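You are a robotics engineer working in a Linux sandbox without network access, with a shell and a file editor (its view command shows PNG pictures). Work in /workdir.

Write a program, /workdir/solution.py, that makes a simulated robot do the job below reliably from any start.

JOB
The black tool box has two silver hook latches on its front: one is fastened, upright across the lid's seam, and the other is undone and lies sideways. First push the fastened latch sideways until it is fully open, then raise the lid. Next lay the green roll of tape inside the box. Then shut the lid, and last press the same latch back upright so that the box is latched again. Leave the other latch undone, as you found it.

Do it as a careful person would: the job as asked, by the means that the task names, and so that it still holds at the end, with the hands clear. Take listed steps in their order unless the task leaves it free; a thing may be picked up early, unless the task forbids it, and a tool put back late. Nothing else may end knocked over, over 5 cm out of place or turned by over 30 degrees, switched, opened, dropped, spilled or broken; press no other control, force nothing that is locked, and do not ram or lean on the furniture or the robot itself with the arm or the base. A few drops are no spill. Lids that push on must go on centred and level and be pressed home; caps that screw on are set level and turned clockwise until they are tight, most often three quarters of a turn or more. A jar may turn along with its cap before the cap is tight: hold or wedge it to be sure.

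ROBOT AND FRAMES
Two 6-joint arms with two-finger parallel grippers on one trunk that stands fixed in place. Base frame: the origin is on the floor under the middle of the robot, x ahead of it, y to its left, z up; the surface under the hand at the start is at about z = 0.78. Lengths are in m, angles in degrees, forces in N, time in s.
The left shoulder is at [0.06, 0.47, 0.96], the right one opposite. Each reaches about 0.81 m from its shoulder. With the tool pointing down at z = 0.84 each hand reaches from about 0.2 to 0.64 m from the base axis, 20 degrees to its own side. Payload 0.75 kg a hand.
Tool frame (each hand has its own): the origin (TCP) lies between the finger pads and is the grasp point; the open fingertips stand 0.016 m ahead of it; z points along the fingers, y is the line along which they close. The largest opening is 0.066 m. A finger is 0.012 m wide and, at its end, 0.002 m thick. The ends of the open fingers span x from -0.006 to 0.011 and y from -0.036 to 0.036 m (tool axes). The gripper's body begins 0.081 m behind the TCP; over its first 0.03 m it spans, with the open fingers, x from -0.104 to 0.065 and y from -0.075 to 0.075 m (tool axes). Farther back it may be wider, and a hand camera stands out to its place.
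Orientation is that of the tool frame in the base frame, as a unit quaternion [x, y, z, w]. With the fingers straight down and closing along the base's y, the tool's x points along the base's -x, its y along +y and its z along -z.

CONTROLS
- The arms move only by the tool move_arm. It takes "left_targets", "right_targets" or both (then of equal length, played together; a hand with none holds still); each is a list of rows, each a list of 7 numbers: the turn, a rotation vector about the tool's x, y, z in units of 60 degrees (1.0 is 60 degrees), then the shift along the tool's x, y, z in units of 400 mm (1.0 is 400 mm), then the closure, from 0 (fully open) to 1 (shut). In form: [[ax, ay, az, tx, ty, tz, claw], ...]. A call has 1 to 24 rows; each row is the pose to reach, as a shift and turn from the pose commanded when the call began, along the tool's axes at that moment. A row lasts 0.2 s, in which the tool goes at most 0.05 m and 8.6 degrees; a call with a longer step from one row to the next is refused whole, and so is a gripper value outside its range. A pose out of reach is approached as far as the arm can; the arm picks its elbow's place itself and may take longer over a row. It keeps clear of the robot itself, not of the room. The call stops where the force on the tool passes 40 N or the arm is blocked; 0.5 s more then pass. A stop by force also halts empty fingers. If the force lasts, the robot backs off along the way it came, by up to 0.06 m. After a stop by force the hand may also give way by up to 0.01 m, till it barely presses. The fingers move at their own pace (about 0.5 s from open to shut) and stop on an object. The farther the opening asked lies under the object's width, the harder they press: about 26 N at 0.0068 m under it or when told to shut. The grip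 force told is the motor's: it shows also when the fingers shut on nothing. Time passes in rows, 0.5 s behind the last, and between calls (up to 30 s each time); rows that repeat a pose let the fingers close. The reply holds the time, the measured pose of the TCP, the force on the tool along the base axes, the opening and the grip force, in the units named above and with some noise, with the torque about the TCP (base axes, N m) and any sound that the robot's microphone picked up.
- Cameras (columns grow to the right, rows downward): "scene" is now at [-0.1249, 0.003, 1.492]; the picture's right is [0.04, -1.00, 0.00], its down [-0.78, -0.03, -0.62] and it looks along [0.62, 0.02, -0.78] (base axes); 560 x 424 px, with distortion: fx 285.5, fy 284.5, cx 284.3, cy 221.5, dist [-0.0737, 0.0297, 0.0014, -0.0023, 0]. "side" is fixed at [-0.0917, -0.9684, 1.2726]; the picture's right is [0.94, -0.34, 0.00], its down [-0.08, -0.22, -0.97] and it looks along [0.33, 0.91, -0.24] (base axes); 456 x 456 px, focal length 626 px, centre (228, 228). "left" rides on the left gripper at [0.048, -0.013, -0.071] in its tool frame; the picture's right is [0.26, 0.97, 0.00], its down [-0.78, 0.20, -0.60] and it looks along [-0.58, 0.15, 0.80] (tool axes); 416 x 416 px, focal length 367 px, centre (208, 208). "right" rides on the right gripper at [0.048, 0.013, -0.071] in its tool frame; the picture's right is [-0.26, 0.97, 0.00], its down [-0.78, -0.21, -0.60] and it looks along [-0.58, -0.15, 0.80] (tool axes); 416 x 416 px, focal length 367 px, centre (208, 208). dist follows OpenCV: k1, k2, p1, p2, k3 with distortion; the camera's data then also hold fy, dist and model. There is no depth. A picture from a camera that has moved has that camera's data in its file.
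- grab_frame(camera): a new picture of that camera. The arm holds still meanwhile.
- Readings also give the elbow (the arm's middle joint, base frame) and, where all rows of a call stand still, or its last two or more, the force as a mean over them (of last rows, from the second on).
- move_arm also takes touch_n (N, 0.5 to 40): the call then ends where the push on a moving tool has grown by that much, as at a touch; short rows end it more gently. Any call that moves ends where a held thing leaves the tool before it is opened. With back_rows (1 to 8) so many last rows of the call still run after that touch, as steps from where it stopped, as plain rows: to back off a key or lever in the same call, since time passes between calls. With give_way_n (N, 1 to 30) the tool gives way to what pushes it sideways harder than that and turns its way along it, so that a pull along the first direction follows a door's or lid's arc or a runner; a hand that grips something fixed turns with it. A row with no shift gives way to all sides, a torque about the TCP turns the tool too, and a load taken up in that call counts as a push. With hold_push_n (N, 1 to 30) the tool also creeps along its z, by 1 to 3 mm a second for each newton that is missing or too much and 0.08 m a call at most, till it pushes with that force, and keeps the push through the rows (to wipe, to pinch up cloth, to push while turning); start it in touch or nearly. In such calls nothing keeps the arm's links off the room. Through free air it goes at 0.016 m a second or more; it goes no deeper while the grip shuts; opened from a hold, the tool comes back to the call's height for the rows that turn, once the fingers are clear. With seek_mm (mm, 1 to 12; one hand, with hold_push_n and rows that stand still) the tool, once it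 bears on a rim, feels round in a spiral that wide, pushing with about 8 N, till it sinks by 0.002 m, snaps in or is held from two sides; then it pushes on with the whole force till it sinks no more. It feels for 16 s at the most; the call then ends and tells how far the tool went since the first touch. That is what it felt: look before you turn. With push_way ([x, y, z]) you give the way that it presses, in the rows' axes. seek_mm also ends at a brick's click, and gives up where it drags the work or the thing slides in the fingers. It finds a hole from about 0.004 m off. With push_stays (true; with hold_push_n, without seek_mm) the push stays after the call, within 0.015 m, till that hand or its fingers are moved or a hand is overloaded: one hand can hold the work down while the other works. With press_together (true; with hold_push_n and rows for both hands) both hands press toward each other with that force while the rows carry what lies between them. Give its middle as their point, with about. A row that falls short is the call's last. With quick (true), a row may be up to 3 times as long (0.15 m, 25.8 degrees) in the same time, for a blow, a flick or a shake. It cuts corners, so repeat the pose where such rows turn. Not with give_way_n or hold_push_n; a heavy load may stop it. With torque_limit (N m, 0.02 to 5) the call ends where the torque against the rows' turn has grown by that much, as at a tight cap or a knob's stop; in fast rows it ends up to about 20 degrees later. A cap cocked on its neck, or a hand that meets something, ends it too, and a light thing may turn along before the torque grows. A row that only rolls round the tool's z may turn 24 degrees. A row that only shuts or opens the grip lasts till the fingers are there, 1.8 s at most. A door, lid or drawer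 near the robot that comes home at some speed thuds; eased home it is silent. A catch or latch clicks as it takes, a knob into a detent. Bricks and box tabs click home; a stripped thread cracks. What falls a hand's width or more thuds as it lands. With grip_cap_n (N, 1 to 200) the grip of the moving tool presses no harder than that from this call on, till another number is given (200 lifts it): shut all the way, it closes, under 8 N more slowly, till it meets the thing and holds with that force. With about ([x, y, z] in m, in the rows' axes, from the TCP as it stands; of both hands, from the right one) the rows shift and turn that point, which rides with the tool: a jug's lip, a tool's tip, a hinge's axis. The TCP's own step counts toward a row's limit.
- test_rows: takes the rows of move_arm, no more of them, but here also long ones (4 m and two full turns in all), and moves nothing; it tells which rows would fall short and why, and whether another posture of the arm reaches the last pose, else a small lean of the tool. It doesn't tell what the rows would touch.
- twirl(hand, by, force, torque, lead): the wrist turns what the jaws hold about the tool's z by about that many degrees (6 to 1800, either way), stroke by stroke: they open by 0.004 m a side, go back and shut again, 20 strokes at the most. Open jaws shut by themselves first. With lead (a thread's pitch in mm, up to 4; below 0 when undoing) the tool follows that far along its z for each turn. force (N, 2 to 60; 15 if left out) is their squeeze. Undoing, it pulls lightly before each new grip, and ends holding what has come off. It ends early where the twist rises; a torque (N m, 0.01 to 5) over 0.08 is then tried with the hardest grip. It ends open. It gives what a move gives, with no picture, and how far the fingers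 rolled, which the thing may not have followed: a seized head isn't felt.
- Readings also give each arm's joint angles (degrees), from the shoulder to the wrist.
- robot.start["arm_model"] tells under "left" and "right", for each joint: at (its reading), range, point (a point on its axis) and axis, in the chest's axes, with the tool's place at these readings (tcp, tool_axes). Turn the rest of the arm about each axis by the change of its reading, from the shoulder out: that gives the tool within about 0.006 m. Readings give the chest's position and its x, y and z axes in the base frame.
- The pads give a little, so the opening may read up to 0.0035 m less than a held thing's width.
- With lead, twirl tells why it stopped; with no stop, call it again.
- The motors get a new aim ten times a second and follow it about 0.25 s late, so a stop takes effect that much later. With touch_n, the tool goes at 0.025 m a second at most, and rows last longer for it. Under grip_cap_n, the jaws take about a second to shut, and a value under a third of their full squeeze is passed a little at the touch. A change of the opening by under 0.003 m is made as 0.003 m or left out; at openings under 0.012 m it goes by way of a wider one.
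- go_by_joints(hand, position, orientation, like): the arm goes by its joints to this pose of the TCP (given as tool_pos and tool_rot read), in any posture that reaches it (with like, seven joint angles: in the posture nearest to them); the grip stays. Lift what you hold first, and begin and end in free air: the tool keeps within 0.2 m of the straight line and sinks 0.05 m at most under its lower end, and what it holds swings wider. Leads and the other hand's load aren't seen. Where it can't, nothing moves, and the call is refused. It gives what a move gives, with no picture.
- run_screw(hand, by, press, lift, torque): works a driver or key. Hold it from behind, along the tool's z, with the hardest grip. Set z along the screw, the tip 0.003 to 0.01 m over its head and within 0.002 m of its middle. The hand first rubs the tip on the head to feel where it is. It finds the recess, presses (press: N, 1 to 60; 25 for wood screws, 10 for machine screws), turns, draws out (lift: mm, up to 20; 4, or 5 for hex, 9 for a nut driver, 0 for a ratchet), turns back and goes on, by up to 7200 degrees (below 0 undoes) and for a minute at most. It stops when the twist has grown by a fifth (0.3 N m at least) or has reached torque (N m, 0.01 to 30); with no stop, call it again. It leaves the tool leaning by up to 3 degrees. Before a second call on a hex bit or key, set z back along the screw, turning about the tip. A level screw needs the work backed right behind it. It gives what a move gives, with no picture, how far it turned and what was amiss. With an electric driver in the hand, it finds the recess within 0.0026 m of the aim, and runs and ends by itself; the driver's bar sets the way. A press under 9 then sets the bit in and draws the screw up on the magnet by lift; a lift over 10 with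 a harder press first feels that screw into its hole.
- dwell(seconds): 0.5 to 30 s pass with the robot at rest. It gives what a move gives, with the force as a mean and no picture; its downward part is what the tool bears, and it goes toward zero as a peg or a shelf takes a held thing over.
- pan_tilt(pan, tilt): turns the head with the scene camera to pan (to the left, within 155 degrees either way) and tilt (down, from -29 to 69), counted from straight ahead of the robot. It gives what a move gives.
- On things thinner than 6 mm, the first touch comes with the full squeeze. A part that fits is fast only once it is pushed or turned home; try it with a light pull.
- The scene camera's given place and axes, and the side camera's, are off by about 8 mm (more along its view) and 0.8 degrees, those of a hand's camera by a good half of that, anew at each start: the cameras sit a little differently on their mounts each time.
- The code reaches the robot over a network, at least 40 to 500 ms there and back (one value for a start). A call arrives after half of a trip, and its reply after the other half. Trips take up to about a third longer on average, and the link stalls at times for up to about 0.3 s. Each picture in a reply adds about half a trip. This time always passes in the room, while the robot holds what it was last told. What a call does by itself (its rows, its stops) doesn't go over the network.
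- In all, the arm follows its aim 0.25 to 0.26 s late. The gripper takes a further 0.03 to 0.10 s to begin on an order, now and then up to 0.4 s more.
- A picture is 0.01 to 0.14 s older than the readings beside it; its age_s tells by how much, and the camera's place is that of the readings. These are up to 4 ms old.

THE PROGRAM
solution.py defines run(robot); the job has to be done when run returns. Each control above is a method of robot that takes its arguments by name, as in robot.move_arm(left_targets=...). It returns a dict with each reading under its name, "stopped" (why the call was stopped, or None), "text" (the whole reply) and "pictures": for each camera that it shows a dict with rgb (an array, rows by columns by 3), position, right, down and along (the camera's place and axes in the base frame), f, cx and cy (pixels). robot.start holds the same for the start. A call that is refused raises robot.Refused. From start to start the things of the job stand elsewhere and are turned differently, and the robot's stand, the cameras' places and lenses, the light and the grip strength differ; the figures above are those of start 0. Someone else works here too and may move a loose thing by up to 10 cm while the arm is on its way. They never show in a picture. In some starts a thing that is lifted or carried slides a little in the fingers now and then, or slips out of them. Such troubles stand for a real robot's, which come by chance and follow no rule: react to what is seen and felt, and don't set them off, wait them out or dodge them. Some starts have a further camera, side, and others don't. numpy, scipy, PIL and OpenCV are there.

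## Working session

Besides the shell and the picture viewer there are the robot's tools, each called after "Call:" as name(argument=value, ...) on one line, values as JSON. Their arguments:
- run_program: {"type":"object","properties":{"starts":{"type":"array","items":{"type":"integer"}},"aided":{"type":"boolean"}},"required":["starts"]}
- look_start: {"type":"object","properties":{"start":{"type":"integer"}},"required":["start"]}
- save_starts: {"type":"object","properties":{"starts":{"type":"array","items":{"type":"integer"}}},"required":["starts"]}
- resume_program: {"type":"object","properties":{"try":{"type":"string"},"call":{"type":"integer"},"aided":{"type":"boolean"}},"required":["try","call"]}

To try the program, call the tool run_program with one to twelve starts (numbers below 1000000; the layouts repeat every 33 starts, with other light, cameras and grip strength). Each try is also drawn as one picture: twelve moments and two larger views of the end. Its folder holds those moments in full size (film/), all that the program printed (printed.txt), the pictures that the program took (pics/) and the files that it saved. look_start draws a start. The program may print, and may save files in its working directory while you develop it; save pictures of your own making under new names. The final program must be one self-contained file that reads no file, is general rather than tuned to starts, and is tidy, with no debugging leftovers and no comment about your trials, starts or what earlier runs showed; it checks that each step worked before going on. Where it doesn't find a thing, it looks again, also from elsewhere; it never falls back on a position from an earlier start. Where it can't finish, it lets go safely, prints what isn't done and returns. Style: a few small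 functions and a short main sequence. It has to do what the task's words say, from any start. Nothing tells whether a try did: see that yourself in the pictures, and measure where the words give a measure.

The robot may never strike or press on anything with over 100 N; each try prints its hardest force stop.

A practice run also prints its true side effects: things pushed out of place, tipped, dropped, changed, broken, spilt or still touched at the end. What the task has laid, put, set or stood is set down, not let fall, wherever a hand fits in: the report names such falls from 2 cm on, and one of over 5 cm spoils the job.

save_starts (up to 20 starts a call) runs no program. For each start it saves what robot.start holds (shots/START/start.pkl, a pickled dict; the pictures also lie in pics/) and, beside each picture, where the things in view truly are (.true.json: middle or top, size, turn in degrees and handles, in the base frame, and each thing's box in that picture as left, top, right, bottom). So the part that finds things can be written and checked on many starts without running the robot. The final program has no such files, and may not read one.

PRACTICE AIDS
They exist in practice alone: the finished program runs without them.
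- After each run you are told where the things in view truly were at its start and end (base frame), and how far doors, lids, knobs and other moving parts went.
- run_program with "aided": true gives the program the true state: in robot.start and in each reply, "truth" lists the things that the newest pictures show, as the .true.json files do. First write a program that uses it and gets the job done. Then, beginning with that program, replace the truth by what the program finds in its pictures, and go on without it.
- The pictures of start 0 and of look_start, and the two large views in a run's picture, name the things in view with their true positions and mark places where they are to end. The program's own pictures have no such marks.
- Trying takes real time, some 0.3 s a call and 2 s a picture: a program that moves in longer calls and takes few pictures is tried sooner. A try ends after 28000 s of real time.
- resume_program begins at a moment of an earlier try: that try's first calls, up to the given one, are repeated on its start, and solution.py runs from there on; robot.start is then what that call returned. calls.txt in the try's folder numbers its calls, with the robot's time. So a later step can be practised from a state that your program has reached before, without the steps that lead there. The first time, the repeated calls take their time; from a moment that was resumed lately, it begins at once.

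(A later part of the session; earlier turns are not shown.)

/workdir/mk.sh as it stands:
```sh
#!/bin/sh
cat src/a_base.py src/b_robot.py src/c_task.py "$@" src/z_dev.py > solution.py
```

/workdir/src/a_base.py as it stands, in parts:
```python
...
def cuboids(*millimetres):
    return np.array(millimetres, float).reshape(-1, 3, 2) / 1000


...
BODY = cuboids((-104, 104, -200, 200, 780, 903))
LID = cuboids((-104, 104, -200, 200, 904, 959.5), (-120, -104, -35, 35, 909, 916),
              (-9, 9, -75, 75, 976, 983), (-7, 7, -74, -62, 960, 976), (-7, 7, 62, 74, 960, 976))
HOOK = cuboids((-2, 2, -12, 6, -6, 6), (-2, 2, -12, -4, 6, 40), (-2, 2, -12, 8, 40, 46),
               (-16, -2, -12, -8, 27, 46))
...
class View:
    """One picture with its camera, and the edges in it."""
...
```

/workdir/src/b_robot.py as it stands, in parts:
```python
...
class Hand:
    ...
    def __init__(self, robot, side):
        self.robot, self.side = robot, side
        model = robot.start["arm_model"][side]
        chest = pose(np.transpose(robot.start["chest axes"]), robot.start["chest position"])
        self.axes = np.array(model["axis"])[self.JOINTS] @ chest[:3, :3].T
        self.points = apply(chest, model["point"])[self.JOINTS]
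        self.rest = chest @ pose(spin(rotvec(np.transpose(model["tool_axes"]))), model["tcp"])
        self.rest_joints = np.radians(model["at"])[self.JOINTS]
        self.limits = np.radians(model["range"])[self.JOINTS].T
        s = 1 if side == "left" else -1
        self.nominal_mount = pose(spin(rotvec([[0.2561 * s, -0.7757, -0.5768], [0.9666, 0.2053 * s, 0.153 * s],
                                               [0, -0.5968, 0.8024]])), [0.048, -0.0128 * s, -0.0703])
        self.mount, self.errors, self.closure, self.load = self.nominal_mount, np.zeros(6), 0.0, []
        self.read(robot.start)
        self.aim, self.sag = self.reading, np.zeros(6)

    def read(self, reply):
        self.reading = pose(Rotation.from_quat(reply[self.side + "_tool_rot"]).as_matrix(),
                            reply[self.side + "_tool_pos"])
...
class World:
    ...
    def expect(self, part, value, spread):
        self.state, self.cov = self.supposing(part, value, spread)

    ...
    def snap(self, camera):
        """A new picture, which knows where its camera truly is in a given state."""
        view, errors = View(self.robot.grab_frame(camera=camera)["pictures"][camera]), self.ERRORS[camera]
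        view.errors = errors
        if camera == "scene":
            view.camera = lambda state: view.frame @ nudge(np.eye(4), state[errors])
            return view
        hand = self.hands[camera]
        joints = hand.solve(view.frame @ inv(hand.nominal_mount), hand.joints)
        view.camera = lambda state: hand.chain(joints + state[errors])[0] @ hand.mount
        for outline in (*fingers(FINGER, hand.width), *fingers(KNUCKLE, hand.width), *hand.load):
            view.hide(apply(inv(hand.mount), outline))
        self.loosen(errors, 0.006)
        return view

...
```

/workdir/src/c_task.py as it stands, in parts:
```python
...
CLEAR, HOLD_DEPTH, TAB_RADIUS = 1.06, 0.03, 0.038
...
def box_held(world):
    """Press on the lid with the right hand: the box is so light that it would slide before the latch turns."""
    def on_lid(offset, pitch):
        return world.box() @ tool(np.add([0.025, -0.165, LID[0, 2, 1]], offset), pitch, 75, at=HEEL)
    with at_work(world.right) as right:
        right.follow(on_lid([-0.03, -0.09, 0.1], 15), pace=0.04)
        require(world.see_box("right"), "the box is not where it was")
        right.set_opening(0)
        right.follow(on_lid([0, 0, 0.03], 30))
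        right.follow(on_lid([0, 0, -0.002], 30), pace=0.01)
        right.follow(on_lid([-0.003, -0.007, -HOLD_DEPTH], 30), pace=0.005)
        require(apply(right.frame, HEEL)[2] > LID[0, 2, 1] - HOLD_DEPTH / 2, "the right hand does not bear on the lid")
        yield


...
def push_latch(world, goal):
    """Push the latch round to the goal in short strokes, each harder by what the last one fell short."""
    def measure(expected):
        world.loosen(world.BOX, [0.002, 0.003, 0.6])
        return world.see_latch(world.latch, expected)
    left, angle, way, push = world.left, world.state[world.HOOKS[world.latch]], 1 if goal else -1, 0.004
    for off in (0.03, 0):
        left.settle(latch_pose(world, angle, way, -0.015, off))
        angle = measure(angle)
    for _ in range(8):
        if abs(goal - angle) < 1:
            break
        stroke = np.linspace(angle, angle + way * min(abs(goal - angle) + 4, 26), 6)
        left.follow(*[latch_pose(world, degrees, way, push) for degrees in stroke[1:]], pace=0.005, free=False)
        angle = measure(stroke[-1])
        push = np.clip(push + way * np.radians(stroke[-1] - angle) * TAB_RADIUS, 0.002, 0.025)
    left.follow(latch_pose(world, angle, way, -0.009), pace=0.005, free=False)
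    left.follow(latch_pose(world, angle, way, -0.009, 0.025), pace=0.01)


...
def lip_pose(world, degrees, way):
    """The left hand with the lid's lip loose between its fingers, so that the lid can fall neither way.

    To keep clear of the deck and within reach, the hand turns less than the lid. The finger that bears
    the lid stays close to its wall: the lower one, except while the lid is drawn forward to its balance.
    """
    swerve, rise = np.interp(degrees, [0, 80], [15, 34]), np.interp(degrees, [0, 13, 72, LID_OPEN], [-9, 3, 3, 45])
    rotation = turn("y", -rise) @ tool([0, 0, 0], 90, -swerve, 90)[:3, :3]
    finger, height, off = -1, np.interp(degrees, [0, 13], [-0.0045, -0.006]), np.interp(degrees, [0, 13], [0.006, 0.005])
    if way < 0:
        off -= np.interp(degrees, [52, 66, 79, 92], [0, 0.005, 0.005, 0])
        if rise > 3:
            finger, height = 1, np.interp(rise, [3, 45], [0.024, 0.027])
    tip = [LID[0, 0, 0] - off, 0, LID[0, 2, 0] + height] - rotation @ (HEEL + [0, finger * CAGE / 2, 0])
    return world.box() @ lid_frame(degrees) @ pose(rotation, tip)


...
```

```bash
cd /workdir; cp -r src /tmp/src_021; python3 - <<'EOF'
import re
def sub(f,a,b):
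    s=open(f).read(); assert s.count(a)==1,(f,a,s.count(a)); open(f,'w').write(s.replace(a,b))
sub('src/a_base.py','''LID = cuboids((-104, 104, -200, 200, 904, 959.5), (-120, -104, -35, 35, 909, 916),
              (-9, 9, -75, 75, 976, 983), (-7, 7, -74, -62, 960, 976), (-7, 7, 62, 74, 960, 976))
''','''LID = cuboids((-104, 104, -200, 200, 904, 955.5), (-104, 104, -200, 200, 956.5, 959.5), (-120, -104, -35, 35, 909, 916),
              (-9, 9, -75, 75, 976, 983), (-7, 7, -74, -62, 960, 976), (-7, 7, 62, 74, 960, 976))
LID_FRONT, LID_RIM, LID_TOP = LID[0, 0, 0], LID[0, 2, 0], LID[1, 2, 1]
''')
sub('src/b_robot.py','''        self.aim, self.sag = self.reading, np.zeros(6)

    def read''','''        self.aim, self.sag = self.reading, np.zeros(6)
        self.reported_mount = inv(self.reading) @ View(robot.start["pictures"][side]).frame

    def read''')
sub('src/b_robot.py','view.frame @ inv(hand.nominal_mount), hand.joints','view.frame @ inv(hand.reported_mount), hand.joints')
sub('src/c_task.py','[0.025, -0.165, LID[0, 2, 1]]','[0.025, -0.165, LID_TOP]')
sub('src/c_task.py','''> LID[0, 2, 1] - HOLD_DEPTH / 2, "the right hand does not bear on the lid")
''','''> LID_TOP - HOLD_DEPTH / 2, "the right hand does not bear on the lid")
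        world.expect(world.LID, 0, 0.05)
''')
sub('src/c_task.py','[LID[0, 0, 0] - off, 0, LID[0, 2, 0] + height]','[LID_FRONT - off, 0, LID_RIM + height]')
sub('src/c_task.py','abs(goal - angle) + 4, 26','abs(goal - angle) + 8, 26')
sub('src/c_task.py','''    finger, height, off = -1, np.interp(degrees, [0, 13], [-0.0045, -0.006]), np.interp(degrees, [0, 13], [0.006, 0.005])
''','''    height, off = np.interp(degrees, [0, 13], [-0.0045, -0.006]), np.interp(degrees, [0, 13], [0.006, 0.005])
    finger = -1
''')
EOF
grep -n "LID\[" src/*.py; awk 'length>120{print FILENAME": "FNR": "length}' src/[abc]*.py; ./mk.sh; python3 -c "import ast;ast.parse(open('solution.py').read())"; cat lidstat.py; cat summ.py | head -30
```

```text
src/a_base.py:70:LID_FRONT, LID_RIM, LID_TOP = LID[0, 0, 0], LID[0, 2, 0], LID[1, 2, 1]
import glob, sys, re
for d in sorted(sum([glob.glob('runs/%s_*' % a) for a in sys.argv[1:]], [])):
    try: lines = open(d + '/notes.txt').read().split('\n')
    except Exception: continue
    phase, out = None, {}
    for i, l in enumerate(lines):
        if l.startswith('CHECKPOINT'): phase = l.split()[1]
        if 'heels' in l:
            v = [float(x) for x in re.findall(r'-?\d+\.\d*', l)]
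            m = re.search(r' l (-?[\d.]+) b \[([\d.]+), ([\d.]+)\] (-?[\d.]+)', lines[i - 1])
            if m and v[5] - v[2] < 45 and v[3] - v[0] < 30: out.setdefault(phase, []).append((float(m[1]), v[0], v[2], v[3], v[5], float(m[2]), 'REJ' in lines[i - 1]))
    for p, rows in out.items():
        if p == '3': print('%-12s up  ' % d[5:], ' '.join('%3.0f:%3.0f/%3.0f%s' % (r[0], r[1], r[2], '*' if r[6] else ' ') for r in rows), 'dx %.0f' % (1000 * (rows[-1][5] - rows[0][5])))
    for p, rows in out.items():
        if p == '5': print('%-12s down' % d[5:], ' '.join('%3.0f:%3.0f/%3.0f%s' % (r[0], *((r[3], r[4]) if k < 3 else (r[1], r[2])), '*' if r[6] else ' ') for k, r in enumerate(rows)), 'dx %.0f' % (1000 * (rows[-1][5] - rows[0][5])))
import json,pickle,glob,os
for s in sorted(int(x) for x in os.listdir('shots')):
    d=pickle.load(open(f'shots/{s}/start.pkl','rb'))
    T={}
    for f in glob.glob(f'shots/{s}/pics/*.true.json'):
        for t in json.load(open(f))['things']: T[t['name']]=t
    b=T['tool box'];t=T.get('insulating tape');l=T['tool box lid']
    print(s,'box',b['centre'],b['size'],b['yaw'],'tape',t and (t['centre'],t['size']),'L',T['left tool box hook']['now'],T['left tool box hook']['pivot'],T['left tool box hook']['axis'],'R',T['right tool box hook']['now'],T['right tool box hook']['pivot'],l['pivot'],l['shut_open'],list(d['pictures']),d['head pan, tilt'],d['chest position'])
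```

Call:
run_program(starts=[23,21,29,30,106,2,110,111,112,113,114,115], aided=true)

```text
start 23: the program ran to its end; ended at 350 s after 178 calls; force stops 0; side effects: none; picture: runs/023_start23/film.png
truly, at the start (base frame, m): right tool box hook middle [0.279, -0.019, 0.905], turned to 0.0 degrees (shut 0.0, open 90.0); tool box lid middle [0.388, 0.1, 0.947], turned to -0.0 degrees (shut 0.0, open 105.0); insulating tape middle [0.363, -0.25, 0.789], turned 120.0 degrees; left tool box hook middle [0.279, 0.187, 0.875], turned to 90.0 degrees (shut 0.0, open 90.0); tool box middle [0.39, 0.1, 0.841], turned -90.0 degrees
truly, at the end (base frame, m): right tool box hook middle [0.278, -0.013, 0.905], turned to 0.0 degrees (shut 0.0, open 90.0); tool box lid middle [0.39, 0.103, 0.947], turned to -0.0 degrees (shut 0.0, open 105.0); insulating tape middle [0.373, 0.048, 0.793], turned 113.0 degrees; left tool box hook middle [0.282, 0.193, 0.875], turned to 90.0 degrees (shut 0.0, open 90.0); tool box middle [0.391, 0.103, 0.841], turned -91.0 degrees; tin of nuts middle [0.535, 0.35, 0.8], turned -90.0 degrees
truly, parts that move: right tool box hook turns from 0 (shut) to 90 (open) degrees: 0 at the start, 0 to 90 on the way, 0 at the end; tool box lid turns from 0 (shut) to 105 (open) degrees: -0 at the start, -0 to 105 on the way, -0 at the end; left tool box hook turns from 0 (shut) to 90 (open) degrees: 90 at the start, 90 to 90 on the way, 90 at the end; amplifier treble knob turns from -135 (shut) to 135 (open) degrees: -0 at the start, -0 to -0 on the way, -0 at the end; amplifier bass knob turns from -135 (shut) to 135 (open) degrees: -0 at the start, -0 to -0 on the way, -0 at the end; amplifier volume knob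 turns from -135 (shut) to 135 (open) degrees: -0 at the start, -0 to -0 on the way, -0 at the end; test bulb switch turns from -11 (shut) to 11 (open) degrees: -11 at the start, -11 to -11 on the way, -11 at the end
Done: the tape is in the box, and the box is shut and latched.
calls 178 time 349.8 low matches [(6, 0.64), (67, 0.7), (69, 0.62), (157, 0.68)]

start 21: the program ran to its end; ended at 411 s after 213 calls; force stops 0; side effects: none; picture: runs/023_start21/film.png
truly, at the start (base frame, m): right tool box hook middle [0.213, 0.041, 0.905], turned to 0.0 degrees (shut 0.0, open 90.0); tool box lid middle [0.325, 0.156, 0.947], turned to -0.0 degrees (shut 0.0, open 105.0); insulating tape middle [0.455, -0.256, 0.789], turned 57.0 degrees; left tool box hook middle [0.219, 0.247, 0.875], turned to 90.0 degrees (shut 0.0, open 90.0); tool box middle [0.327, 0.156, 0.841], turned -92.0 degrees; steel parts dish middle [0.57, 0.23, 0.801], turned -90.0 degrees; tin of nuts middle [0.535, 0.35, 0.8], turned -90.0 degrees; spare heating element middle [0.578, 0.059, 0.793], turned 60.0 degrees; stick of solder middle [0.59, 0.12, 0.782], turned -84.0 degrees
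truly, at the end (base frame, m): right tool box hook middle [0.211, 0.021, 0.875], turned to 90.0 degrees (shut 0.0, open 90.0); tool box lid middle [0.325, 0.153, 0.947], turned to -0.0 degrees (shut 0.0, open 105.0); insulating tape middle [0.32, 0.1, 0.793], turned 56.0 degrees; left tool box hook middle [0.219, 0.245, 0.875], turned to 90.0 degrees (shut 0.0, open 90.0); tool box middle [0.327, 0.153, 0.841], turned -92.0 degrees
truly, parts that move: right tool box hook turns from 0 (shut) to 90 (open) degrees: 0 at the start, 0 to 90 on the way, 90 at the end; tool box lid turns from 0 (shut) to 105 (open) degrees: -0 at the start, -0 to 105 on the way, -0 at the end; left tool box hook turns from 0 (shut) to 90 (open) degrees: 90 at the start, 90 to 90 on the way, 90 at the end; amplifier treble knob turns from -135 (shut) to 135 (open) degrees: -0 at the start, -0 to -0 on the way, -0 at the end; amplifier bass knob turns from -135 (shut) to 135 (open) degrees: -0 at the start, -0 to -0 on the way, -0 at the end; amplifier volume knob turns from -135 (shut) to 135 (open) degrees: -0 at the start, -0 to -0 on the way, -0 at the end; test bulb switch turns from -11 (shut) to 11 (open) degrees: -11 at the start, -11 to -11 on the way, -11 at the end
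   !! 149 move_arm ["left hand out of reach, approached as far as the arm can: row 8 (row 8: the arm would meet the robot's body; short by 0.004 m and 1.0 degrees)"]
swing_latch, try 1: the left hand cannot reach that far
   !! 168 move_arm ["left hand out of reach, approached as far as the arm can: row 1 (row 1: the arm would meet the robot's body; short by 0.007 m and 1.0 degrees)"]
swing_latch, try 2: the left hand cannot reach that far
   !! 187 move_arm ["left hand out of reach, approached as far as the arm can: row 1 (row 1: the arm would meet the robot's body; short by 0.008 m and 1.0 degrees)"]
swing_latch, try 3: the left hand cannot reach that far
   !! 206 move_arm ["left hand out of reach, approached as far as the arm can: row 1 (row 1: the arm would meet the robot's body; short by 0.007 m and 1.0 degrees)"]
swing_latch, try 4: the left hand cannot reach that far
Stopped (giving up). Not done: fasten the latch
calls 213 time 411.0 low matches [(65, 0.71), (67, 0.59), (111, 0.69), (118, 0.71), (120, 0.7), (122, 0.7)]

start 29: the program ran to its end; ended at 295 s after 176 calls; force stops 0; side effects: none; picture: runs/023_start29/film.png
truly, at the start (base frame, m): right tool box hook middle [0.228, -0.005, 0.905], turned to 0.0 degrees (shut 0.0, open 90.0); tool box lid middle [0.344, 0.106, 0.947], turned to -0.0 degrees (shut 0.0, open 105.0); insulating tape middle [0.499, -0.183, 0.789], turned 17.0 degrees; left tool box hook middle [0.241, 0.2, 0.875], turned to 90.0 degrees (shut 0.0, open 90.0); tool box middle [0.346, 0.106, 0.841], turned -94.0 degrees
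truly, at the end (base frame, m): right tool box hook middle [0.228, -0.003, 0.905], turned to 0.0 degrees (shut 0.0, open 90.0); tool box lid middle [0.345, 0.107, 0.947], turned to -0.0 degrees (shut 0.0, open 105.0); insulating tape middle [0.329, 0.056, 0.793], turned 15.0 degrees; left tool box hook middle [0.242, 0.202, 0.875], turned to 90.0 degrees (shut 0.0, open 90.0); tool box middle [0.347, 0.107, 0.841], turned -94.0 degrees
truly, parts that move: right tool box hook turns from 0 (shut) to 90 (open) degrees: 0 at the start, 0 to 90 on the way, 0 at the end; tool box lid turns from 0 (shut) to 105 (open) degrees: -0 at the start, -0 to 105 on the way, -0 at the end; left tool box hook turns from 0 (shut) to 90 (open) degrees: 90 at the start, 90 to 90 on the way, 90 at the end; amplifier volume knob turns from -135 (shut) to 135 (open) degrees: -0 at the start, -0 to -0 on the way, -0 at the end; amplifier bass knob turns from -135 (shut) to 135 (open) degrees: -0 at the start, -0 to -0 on the way, -0 at the end; test bulb switch turns from -11 (shut) to 11 (open) degrees: -11 at the start, -11 to -11 on the way, -11 at the end; amplifier treble knob turns from -135 (shut) to 135 (open) degrees: -0 at the start, -0 to -0 on the way, -0 at the end
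Done: the tape is in the box, and the box is shut and latched.
calls 176 time 294.6 low matches [(68, 0.6), (123, 0.69)]

start 30: the program ran to its end; ended at 317 s after 177 calls; force stops 0; side effects: none; picture: runs/023_start30/film.png
truly, at the start (base frame, m): right tool box hook middle [0.279, 0.031, 0.905], turned to 0.0 degrees (shut 0.0, open 90.0); tool box lid middle [0.388, 0.15, 0.947], turned to -0.0 degrees (shut 0.0, open 105.0); insulating tape middle [0.265, -0.217, 0.789], turned -12.0 degrees; left tool box hook middle [0.279, 0.237, 0.875], turned to 90.0 degrees (shut 0.0, open 90.0); tool box middle [0.39, 0.15, 0.841], turned -90.0 degrees; steel parts dish middle [0.57, 0.28, 0.801], turned -90.0 degrees; spare heating element middle [0.578, 0.109, 0.793], turned 60.0 degrees; soldering iron rest middle [0.569, -0.03, 0.8], turned -90.0 degrees
truly, at the end (base frame, m): right tool box hook middle [0.278, 0.032, 0.905], turned to 0.0 degrees (shut 0.0, open 90.0); tool box lid middle [0.388, 0.149, 0.947], turned to -0.0 degrees (shut 0.0, open 105.0); insulating tape middle [0.379, 0.098, 0.793], turned -14.0 degrees; left tool box hook middle [0.28, 0.238, 0.875], turned to 90.0 degrees (shut 0.0, open 90.0); tool box middle [0.39, 0.149, 0.841], turned -91.0 degrees
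truly, parts that move: right tool box hook turns from 0 (shut) to 90 (open) degrees: 0 at the start, 0 to 90 on the way, 0 at the end; tool box lid turns from 0 (shut) to 105 (open) degrees: -0 at the start, -0 to 105 on the way, -0 at the end; left tool box hook turns from 0 (shut) to 90 (open) degrees: 90 at the start, 90 to 90 on the way, 90 at the end; amplifier treble knob turns from -135 (shut) to 135 (open) degrees: -0 at the start, -0 to -0 on the way, -0 at the end; amplifier bass knob turns from -135 (shut) to 135 (open) degrees: -0 at the start, -0 to -0 on the way, -0 at the end; amplifier volume knob turns from -135 (shut) to 135 (open) degrees: -0 at the start, -0 to -0 on the way, -0 at the end; test bulb switch turns from -11 (shut) to 11 (open) degrees: -11 at the start, -11 to -11 on the way, -11 at the end
Done: the tape is in the box, and the box is shut and latched.
calls 177 time 317.3 low matches [(31, 0.7), (67, 0.71), (69, 0.58), (116, 0.6), (122, 0.64), (124, 0.69)]

start 106: the program ran to its end; ended at 340 s after 207 calls; force stops 0; side effects: none; picture: runs/023_start106/film.png
truly, at the start (base frame, m): right tool box hook middle [0.279, 0.032, 0.905], turned to 0.0 degrees (shut 0.0, open 90.0); tool box lid middle [0.388, 0.15, 0.947], turned to -0.0 degrees (shut 0.0, open 105.0); insulating tape middle [0.364, -0.265, 0.789], turned 95.0 degrees; left tool box hook middle [0.279, 0.238, 0.875], turned to 90.0 degrees (shut 0.0, open 90.0); tool box middle [0.39, 0.15, 0.841], turned -90.0 degrees; steel parts dish middle [0.57, 0.28, 0.801], turned -90.0 degrees; soldering iron rest middle [0.569, -0.03, 0.8], turned -90.0 degrees
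truly, at the end (base frame, m): right tool box hook middle [0.277, 0.035, 0.905], turned to 0.0 degrees (shut 0.0, open 90.0); tool box lid middle [0.388, 0.152, 0.947], turned to -0.0 degrees (shut 0.0, open 105.0); insulating tape middle [0.382, 0.102, 0.793], turned 96.0 degrees; left tool box hook middle [0.281, 0.241, 0.875], turned to 90.0 degrees (shut 0.0, open 90.0); tool box middle [0.39, 0.152, 0.841], turned -91.0 degrees
truly, parts that move: right tool box hook turns from 0 (shut) to 90 (open) degrees: 0 at the start, 0 to 90 on the way, 0 at the end; tool box lid turns from 0 (shut) to 105 (open) degrees: -0 at the start, -0 to 105 on the way, -0 at the end; left tool box hook turns from 0 (shut) to 90 (open) degrees: 90 at the start, 90 to 90 on the way, 90 at the end; amplifier treble knob turns from -135 (shut) to 135 (open) degrees: -0 at the start, -0 to -0 on the way, -0 at the end; test bulb switch turns from -11 (shut) to 11 (open) degrees: -11 at the start, -11 to -11 on the way, -11 at the end; amplifier bass knob turns from -135 (shut) to 135 (open) degrees: -0 at the start, -0 to -0 on the way, -0 at the end; amplifier volume knob turns from -135 (shut) to 135 (open) degrees: -0 at the start, -0 to -0 on the way, -0 at the end
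   !! 92 move_arm ['stopped in row 5 (right hand): the held thing left the tool; the commanded pose is now the measured one']
stow_tape, try 1: stopped in row 5 (right hand): the held thing left the tool; the commanded pose is now the measured one
stow_tape, try 2: the tape has been moved
Done: the tape is in the box, and the box is shut and latched.
calls 207 time 339.9 low matches [(67, 0.61), (69, 0.61), (104, np.float32(0.2)), (153, 0.71), (155, 0.68), (157, 0.66)]

start 2: the program ran to its end; ended at 315 s after 192 calls; force stops 0; side effects: none; picture: runs/023_start2/film.png
truly, at the start (base frame, m): right tool box hook middle [0.279, 0.032, 0.905], turned to 0.0 degrees (shut 0.0, open 90.0); tool box lid middle [0.388, 0.15, 0.947], turned to -0.0 degrees (shut 0.0, open 105.0); insulating tape middle [0.331, -0.115, 0.789], turned -98.0 degrees; left tool box hook middle [0.279, 0.238, 0.875], turned to 90.0 degrees (shut 0.0, open 90.0); tool box middle [0.39, 0.15, 0.841], turned -90.0 degrees; steel parts dish middle [0.57, 0.28, 0.801], turned -90.0 degrees; soldering iron rest middle [0.569, -0.03, 0.8], turned -90.0 degrees
truly, at the end (base frame, m): right tool box hook middle [0.278, 0.035, 0.905], turned to 0.0 degrees (shut 0.0, open 90.0); tool box lid middle [0.389, 0.152, 0.947], turned to -0.0 degrees (shut 0.0, open 105.0); insulating tape middle [0.381, 0.097, 0.793], turned -103.0 degrees; left tool box hook middle [0.281, 0.241, 0.875], turned to 90.0 degrees (shut 0.0, open 90.0); tool box middle [0.39, 0.152, 0.841], turned -91.0 degrees; tin of nuts middle [0.535, 0.4, 0.8], turned -90.0 degrees
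truly, parts that move: right tool box hook turns from 0 (shut) to 90 (open) degrees: 0 at the start, 0 to 90 on the way, 0 at the end; tool box lid turns from 0 (shut) to 105 (open) degrees: -0 at the start, -0 to 105 on the way, -0 at the end; left tool box hook turns from 0 (shut) to 90 (open) degrees: 90 at the start, 90 to 90 on the way, 90 at the end; amplifier treble knob turns from -135 (shut) to 135 (open) degrees: -0 at the start, -0 to -0 on the way, -0 at the end; amplifier bass knob turns from -135 (shut) to 135 (open) degrees: -0 at the start, -0 to -0 on the way, -0 at the end; amplifier volume knob turns from -135 (shut) to 135 (open) degrees: -0 at the start, -0 to -0 on the way, -0 at the end; test bulb switch turns from -11 (shut) to 11 (open) degrees: -11 at the start, -11 to -11 on the way, -11 at the end
stow_tape, try 1: the tape has been moved
Done: the tape is in the box, and the box is shut and latched.
calls 192 time 315.3 low matches [(62, 0.68), (72, 0.63), (90, np.float32(0.2)), (137, 0.72), (139, 0.71)]

start 110: the program ran to its end; ended at 295 s after 173 calls; force stops 0; side effects: none; picture: runs/023_start110/film.png
truly, at the start (base frame, m): right tool box hook middle [0.279, 0.032, 0.905], turned to 0.0 degrees (shut 0.0, open 90.0); tool box lid middle [0.388, 0.15, 0.947], turned to -0.0 degrees (shut 0.0, open 105.0); insulating tape middle [0.302, -0.137, 0.789], turned -107.0 degrees; left tool box hook middle [0.279, 0.238, 0.875], turned to 90.0 degrees (shut 0.0, open 90.0); tool box middle [0.39, 0.15, 0.841], turned -90.0 degrees; soldering iron rest middle [0.569, -0.03, 0.8], turned -90.0 degrees
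truly, at the end (base frame, m): right tool box hook middle [0.278, 0.033, 0.905], turned to 0.0 degrees (shut 0.0, open 90.0); tool box lid middle [0.388, 0.15, 0.947], turned to -0.0 degrees (shut 0.0, open 105.0); insulating tape middle [0.371, 0.098, 0.793], turned -106.0 degrees; left tool box hook middle [0.28, 0.239, 0.875], turned to 90.0 degrees (shut 0.0, open 90.0); tool box middle [0.39, 0.15, 0.841], turned -90.0 degrees; tin of nuts middle [0.535, 0.4, 0.8], turned -90.0 degrees
truly, parts that move: right tool box hook turns from 0 (shut) to 90 (open) degrees: 0 at the start, 0 to 90 on the way, 0 at the end; tool box lid turns from 0 (shut) to 105 (open) degrees: -0 at the start, -0 to 105 on the way, -0 at the end; left tool box hook turns from 0 (shut) to 90 (open) degrees: 90 at the start, 90 to 90 on the way, 90 at the end; amplifier treble knob turns from -135 (shut) to 135 (open) degrees: -0 at the start, -0 to -0 on the way, -0 at the end; amplifier bass knob turns from -135 (shut) to 135 (open) degrees: -0 at the start, -0 to -0 on the way, -0 at the end; amplifier volume knob turns from -135 (shut) to 135 (open) degrees: -0 at the start, -0 to -0 on the way, -0 at the end; test bulb switch turns from -11 (shut) to 11 (open) degrees: -11 at the start, -11 to -11 on the way, -11 at the end
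Done: the tape is in the box, and the box is shut and latched.
calls 173 time 295.0 low matches [(67, 0.71), (69, 0.58), (121, 0.68)]

start 111: the program ran to its end; ended at 284 s after 172 calls; force stops 0; side effects: none; picture: runs/023_start111/film.png
truly, at the start (base frame, m): right tool box hook middle [0.236, 0.02, 0.905], turned to 0.0 degrees (shut 0.0, open 90.0); tool box lid middle [0.346, 0.137, 0.947], turned to -0.0 degrees (shut 0.0, open 105.0); insulating tape middle [0.265, -0.307, 0.789], turned -135.0 degrees; left tool box hook middle [0.238, 0.226, 0.875], turned to 90.0 degrees (shut 0.0, open 90.0); tool box middle [0.348, 0.137, 0.841], turned -91.0 degrees; soldering iron rest middle [0.569, -0.08, 0.8], turned -90.0 degrees
truly, at the end (base frame, m): right tool box hook middle [0.235, 0.023, 0.905], turned to 0.0 degrees (shut 0.0, open 90.0); tool box lid middle [0.347, 0.138, 0.947], turned to -0.0 degrees (shut 0.0, open 105.0); insulating tape middle [0.336, 0.091, 0.793], turned -138.0 degrees; left tool box hook middle [0.241, 0.229, 0.875], turned to 90.0 degrees (shut 0.0, open 90.0); tool box middle [0.349, 0.138, 0.841], turned -92.0 degrees
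truly, parts that move: right tool box hook turns from 0 (shut) to 90 (open) degrees: 0 at the start, 0 to 90 on the way, 0 at the end; tool box lid turns from 0 (shut) to 105 (open) degrees: -0 at the start, -0 to 105 on the way, -0 at the end; left tool box hook turns from 0 (shut) to 90 (open) degrees: 90 at the start, 90 to 90 on the way, 90 at the end; amplifier treble knob turns from -135 (shut) to 135 (open) degrees: -0 at the start, -0 to -0 on the way, -0 at the end; amplifier bass knob turns from -135 (shut) to 135 (open) degrees: -0 at the start, -0 to -0 on the way, -0 at the end; amplifier volume knob turns from -135 (shut) to 135 (open) degrees: -0 at the start, -0 to -0 on the way, -0 at the end; test bulb switch turns from -11 (shut) to 11 (open) degrees: -11 at the start, -11 to -11 on the way, -11 at the end
Done: the tape is in the box, and the box is shut and latched.
calls 172 time 284.2 low matches [(67, 0.69), (69, 0.68), (120, 0.69)]

start 112: the program ran to its end; ended at 429 s after 205 calls; force stops 0; side effects: none; picture: runs/023_start112/film.png
truly, at the start (base frame, m): right tool box hook middle [0.263, 0.117, 0.905], turned to 0.0 degrees (shut 0.0, open 90.0); tool box lid middle [0.385, 0.221, 0.947], turned to -0.0 degrees (shut 0.0, open 105.0); insulating tape middle [0.459, -0.141, 0.789], turned -94.0 degrees; left tool box hook middle [0.288, 0.321, 0.874], turned to 90.0 degrees (shut 0.0, open 90.0); tool box middle [0.387, 0.221, 0.841], turned -97.0 degrees
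truly, at the end (base frame, m): right tool box hook middle [0.262, 0.12, 0.905], turned to 0.0 degrees (shut 0.0, open 90.0); tool box lid middle [0.386, 0.223, 0.947], turned to -0.0 degrees (shut 0.0, open 105.0); insulating tape middle [0.367, 0.169, 0.793], turned -84.0 degrees; left tool box hook middle [0.289, 0.324, 0.875], turned to 90.0 degrees (shut 0.0, open 90.0); tool box middle [0.387, 0.222, 0.841], turned -98.0 degrees
truly, parts that move: right tool box hook turns from 0 (shut) to 90 (open) degrees: 0 at the start, 0 to 90 on the way, 0 at the end; tool box lid turns from 0 (shut) to 105 (open) degrees: -0 at the start, -0 to 105 on the way, -0 at the end; left tool box hook turns from 0 (shut) to 90 (open) degrees: 90 at the start, 90 to 90 on the way, 90 at the end; amplifier treble knob turns from -135 (shut) to 135 (open) degrees: -0 at the start, -0 to -0 on the way, -0 at the end; amplifier bass knob turns from -135 (shut) to 135 (open) degrees: -0 at the start, -0 to -0 on the way, -0 at the end; amplifier volume knob turns from -135 (shut) to 135 (open) degrees: -0 at the start, -0 to -0 on the way, -0 at the end; test bulb switch turns from -11 (shut) to 11 (open) degrees: -11 at the start, -11 to -11 on the way, -11 at the end; test board main switch turns from -8 (shut) to 8 (open) degrees: -8 at the start, -8 to -8 on the way, -8 at the end
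stow_tape, try 1: the tape has been moved
   !! 103 move_arm ['heard: thud', 'stopped in row 10 (right hand): the held thing left the tool; the commanded pose is now the measured one']
stow_tape, try 2: stopped in row 10 (right hand): the held thing left the tool; the commanded pose is now the measured one
Done: the tape is in the box, and the box is shut and latched.
calls 205 time 429.2 low matches [(13, 0.7), (68, 0.64), (86, np.float32(0.2)), (154, 0.71)]

start 113: the program ran to its end; ended at 297 s after 167 calls; force stops 0; side effects: none; picture: runs/023_start113/film.png
truly, at the start (base frame, m): right tool box hook middle [0.279, 0.032, 0.905], turned to 0.0 degrees (shut 0.0, open 90.0); tool box lid middle [0.388, 0.15, 0.947], turned to -0.0 degrees (shut 0.0, open 105.0); insulating tape middle [0.306, -0.137, 0.789], turned -114.0 degrees; left tool box hook middle [0.279, 0.238, 0.875], turned to 90.0 degrees (shut 0.0, open 90.0); tool box middle [0.39, 0.15, 0.841], turned -90.0 degrees; steel parts dish middle [0.57, 0.28, 0.801], turned -90.0 degrees
truly, at the end (base frame, m): right tool box hook middle [0.278, 0.033, 0.905], turned to 0.0 degrees (shut 0.0, open 90.0); tool box lid middle [0.388, 0.151, 0.947], turned to -0.0 degrees (shut 0.0, open 105.0); insulating tape middle [0.376, 0.102, 0.793], turned -114.0 degrees; left tool box hook middle [0.28, 0.239, 0.875], turned to 90.0 degrees (shut 0.0, open 90.0); tool box middle [0.39, 0.151, 0.841], turned -91.0 degrees; tin of nuts middle [0.535, 0.4, 0.8], turned -90.0 degrees
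truly, parts that move: right tool box hook turns from 0 (shut) to 90 (open) degrees: 0 at the start, 0 to 90 on the way, 0 at the end; tool box lid turns from 0 (shut) to 105 (open) degrees: -0 at the start, -0 to 105 on the way, -0 at the end; left tool box hook turns from 0 (shut) to 90 (open) degrees: 90 at the start, 90 to 90 on the way, 90 at the end; amplifier treble knob turns from -135 (shut) to 135 (open) degrees: -0 at the start, -0 to -0 on the way, -0 at the end; amplifier bass knob turns from -135 (shut) to 135 (open) degrees: -0 at the start, -0 to -0 on the way, -0 at the end; amplifier volume knob turns from -135 (shut) to 135 (open) degrees: -0 at the start, -0 to -0 on the way, -0 at the end; test bulb switch turns from -11 (shut) to 11 (open) degrees: -11 at the start, -11 to -11 on the way, -11 at the end
Done: the tape is in the box, and the box is shut and latched.
calls 167 time 296.9 low matches [(31, 0.63), (64, 0.67), (66, 0.56), (113, 0.69), (115, 0.66), (117, 0.7)]

start 114: the program ran to its end; ended at 346 s after 191 calls; force stops 0; side effects: none; picture: runs/023_start114/film.png
truly, at the start (base frame, m): right tool box hook middle [0.246, 0.008, 0.905], turned to 0.0 degrees (shut 0.0, open 90.0); tool box lid middle [0.351, 0.13, 0.947], turned to -0.0 degrees (shut 0.0, open 105.0); insulating tape middle [0.474, -0.167, 0.789], turned -65.0 degrees; left tool box hook middle [0.24, 0.214, 0.875], turned to 90.0 degrees (shut 0.0, open 90.0); tool box middle [0.353, 0.13, 0.841], turned -88.0 degrees; spare heating element middle [0.578, 0.109, 0.793], turned 60.0 degrees; soldering iron rest middle [0.569, -0.03, 0.8], turned -90.0 degrees; steel parts dish middle [0.57, 0.28, 0.801], turned -90.0 degrees
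truly, at the end (base frame, m): right tool box hook middle [0.245, 0.01, 0.905], turned to 0.0 degrees (shut 0.0, open 90.0); tool box lid middle [0.352, 0.131, 0.947], turned to -0.0 degrees (shut 0.0, open 105.0); insulating tape middle [0.34, 0.08, 0.793], turned -67.0 degrees; left tool box hook middle [0.241, 0.216, 0.875], turned to 90.0 degrees (shut 0.0, open 90.0); tool box middle [0.353, 0.131, 0.841], turned -89.0 degrees; tin of nuts middle [0.535, 0.4, 0.8], turned -90.0 degrees
truly, parts that move: right tool box hook turns from 0 (shut) to 90 (open) degrees: 0 at the start, 0 to 90 on the way, 0 at the end; tool box lid turns from 0 (shut) to 105 (open) degrees: -0 at the start, -0 to 105 on the way, -0 at the end; left tool box hook turns from 0 (shut) to 90 (open) degrees: 90 at the start, 90 to 90 on the way, 90 at the end; amplifier treble knob turns from -135 (shut) to 135 (open) degrees: -0 at the start, -0 to -0 on the way, -0 at the end; amplifier bass knob turns from -135 (shut) to 135 (open) degrees: -0 at the start, -0 to -0 on the way, -0 at the end; amplifier volume knob turns from -135 (shut) to 135 (open) degrees: -0 at the start, -0 to -0 on the way, -0 at the end; test bulb switch turns from -11 (shut) to 11 (open) degrees: -11 at the start, -11 to -11 on the way, -11 at the end; test board main switch turns from -8 (shut) to 8 (open) degrees: -8 at the start, -8 to -8 on the way, -8 at the end
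stow_tape, try 1: the tape has been moved
Done: the tape is in the box, and the box is shut and latched.
calls 191 time 346.1 low matches [(67, 0.71), (69, 0.54), (137, 0.7), (139, 0.7)]

start 115: the program ran to its end; ended at 323 s after 182 calls; force stops 0; side effects: none; picture: runs/023_start115/film.png
truly, at the start (base frame, m): right tool box hook middle [0.279, 0.031, 0.905], turned to 0.0 degrees (shut 0.0, open 90.0); tool box lid middle [0.388, 0.15, 0.947], turned to -0.0 degrees (shut 0.0, open 105.0); insulating tape middle [0.4, -0.124, 0.789], turned 3.0 degrees; left tool box hook middle [0.279, 0.237, 0.875], turned to 90.0 degrees (shut 0.0, open 90.0); tool box middle [0.39, 0.15, 0.841], turned -90.0 degrees; spare heating element middle [0.578, 0.109, 0.793], turned 60.0 degrees; steel parts dish middle [0.57, 0.28, 0.801], turned -90.0 degrees; stick of solder middle [0.59, 0.17, 0.782], turned -84.0 degrees; soldering iron rest middle [0.569, -0.03, 0.8], turned -90.0 degrees; new pointed soldering bit middle [0.586, 0.05, 0.783], turned -90.0 degrees
truly, at the end (base frame, m): right tool box hook middle [0.278, 0.032, 0.905], turned to 0.0 degrees (shut 0.0, open 90.0); tool box lid middle [0.389, 0.15, 0.947], turned to -0.0 degrees (shut 0.0, open 105.0); insulating tape middle [0.379, 0.102, 0.793], turned 1.0 degrees; left tool box hook middle [0.281, 0.238, 0.875], turned to 90.0 degrees (shut 0.0, open 90.0); tool box middle [0.391, 0.15, 0.841], turned -91.0 degrees
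truly, parts that move: right tool box hook turns from 0 (shut) to 90 (open) degrees: 0 at the start, 0 to 90 on the way, 0 at the end; tool box lid turns from 0 (shut) to 105 (open) degrees: -0 at the start, -0 to 105 on the way, -0 at the end; left tool box hook turns from 0 (shut) to 90 (open) degrees: 90 at the start, 90 to 90 on the way, 90 at the end; amplifier treble knob turns from -135 (shut) to 135 (open) degrees: -0 at the start, -0 to -0 on the way, -0 at the end; amplifier bass knob turns from -135 (shut) to 135 (open) degrees: -0 at the start, -0 to -0 on the way, -0 at the end; amplifier volume knob turns from -135 (shut) to 135 (open) degrees: -0 at the start, -0 to -0 on the way, -0 at the end; test bulb switch turns from -11 (shut) to 11 (open) degrees: -11 at the start, -11 to -11 on the way, -11 at the end
Done: the tape is in the box, and the box is shut and latched.
calls 182 time 323.3 low matches [(69, 0.59), (126, 0.72)]
```

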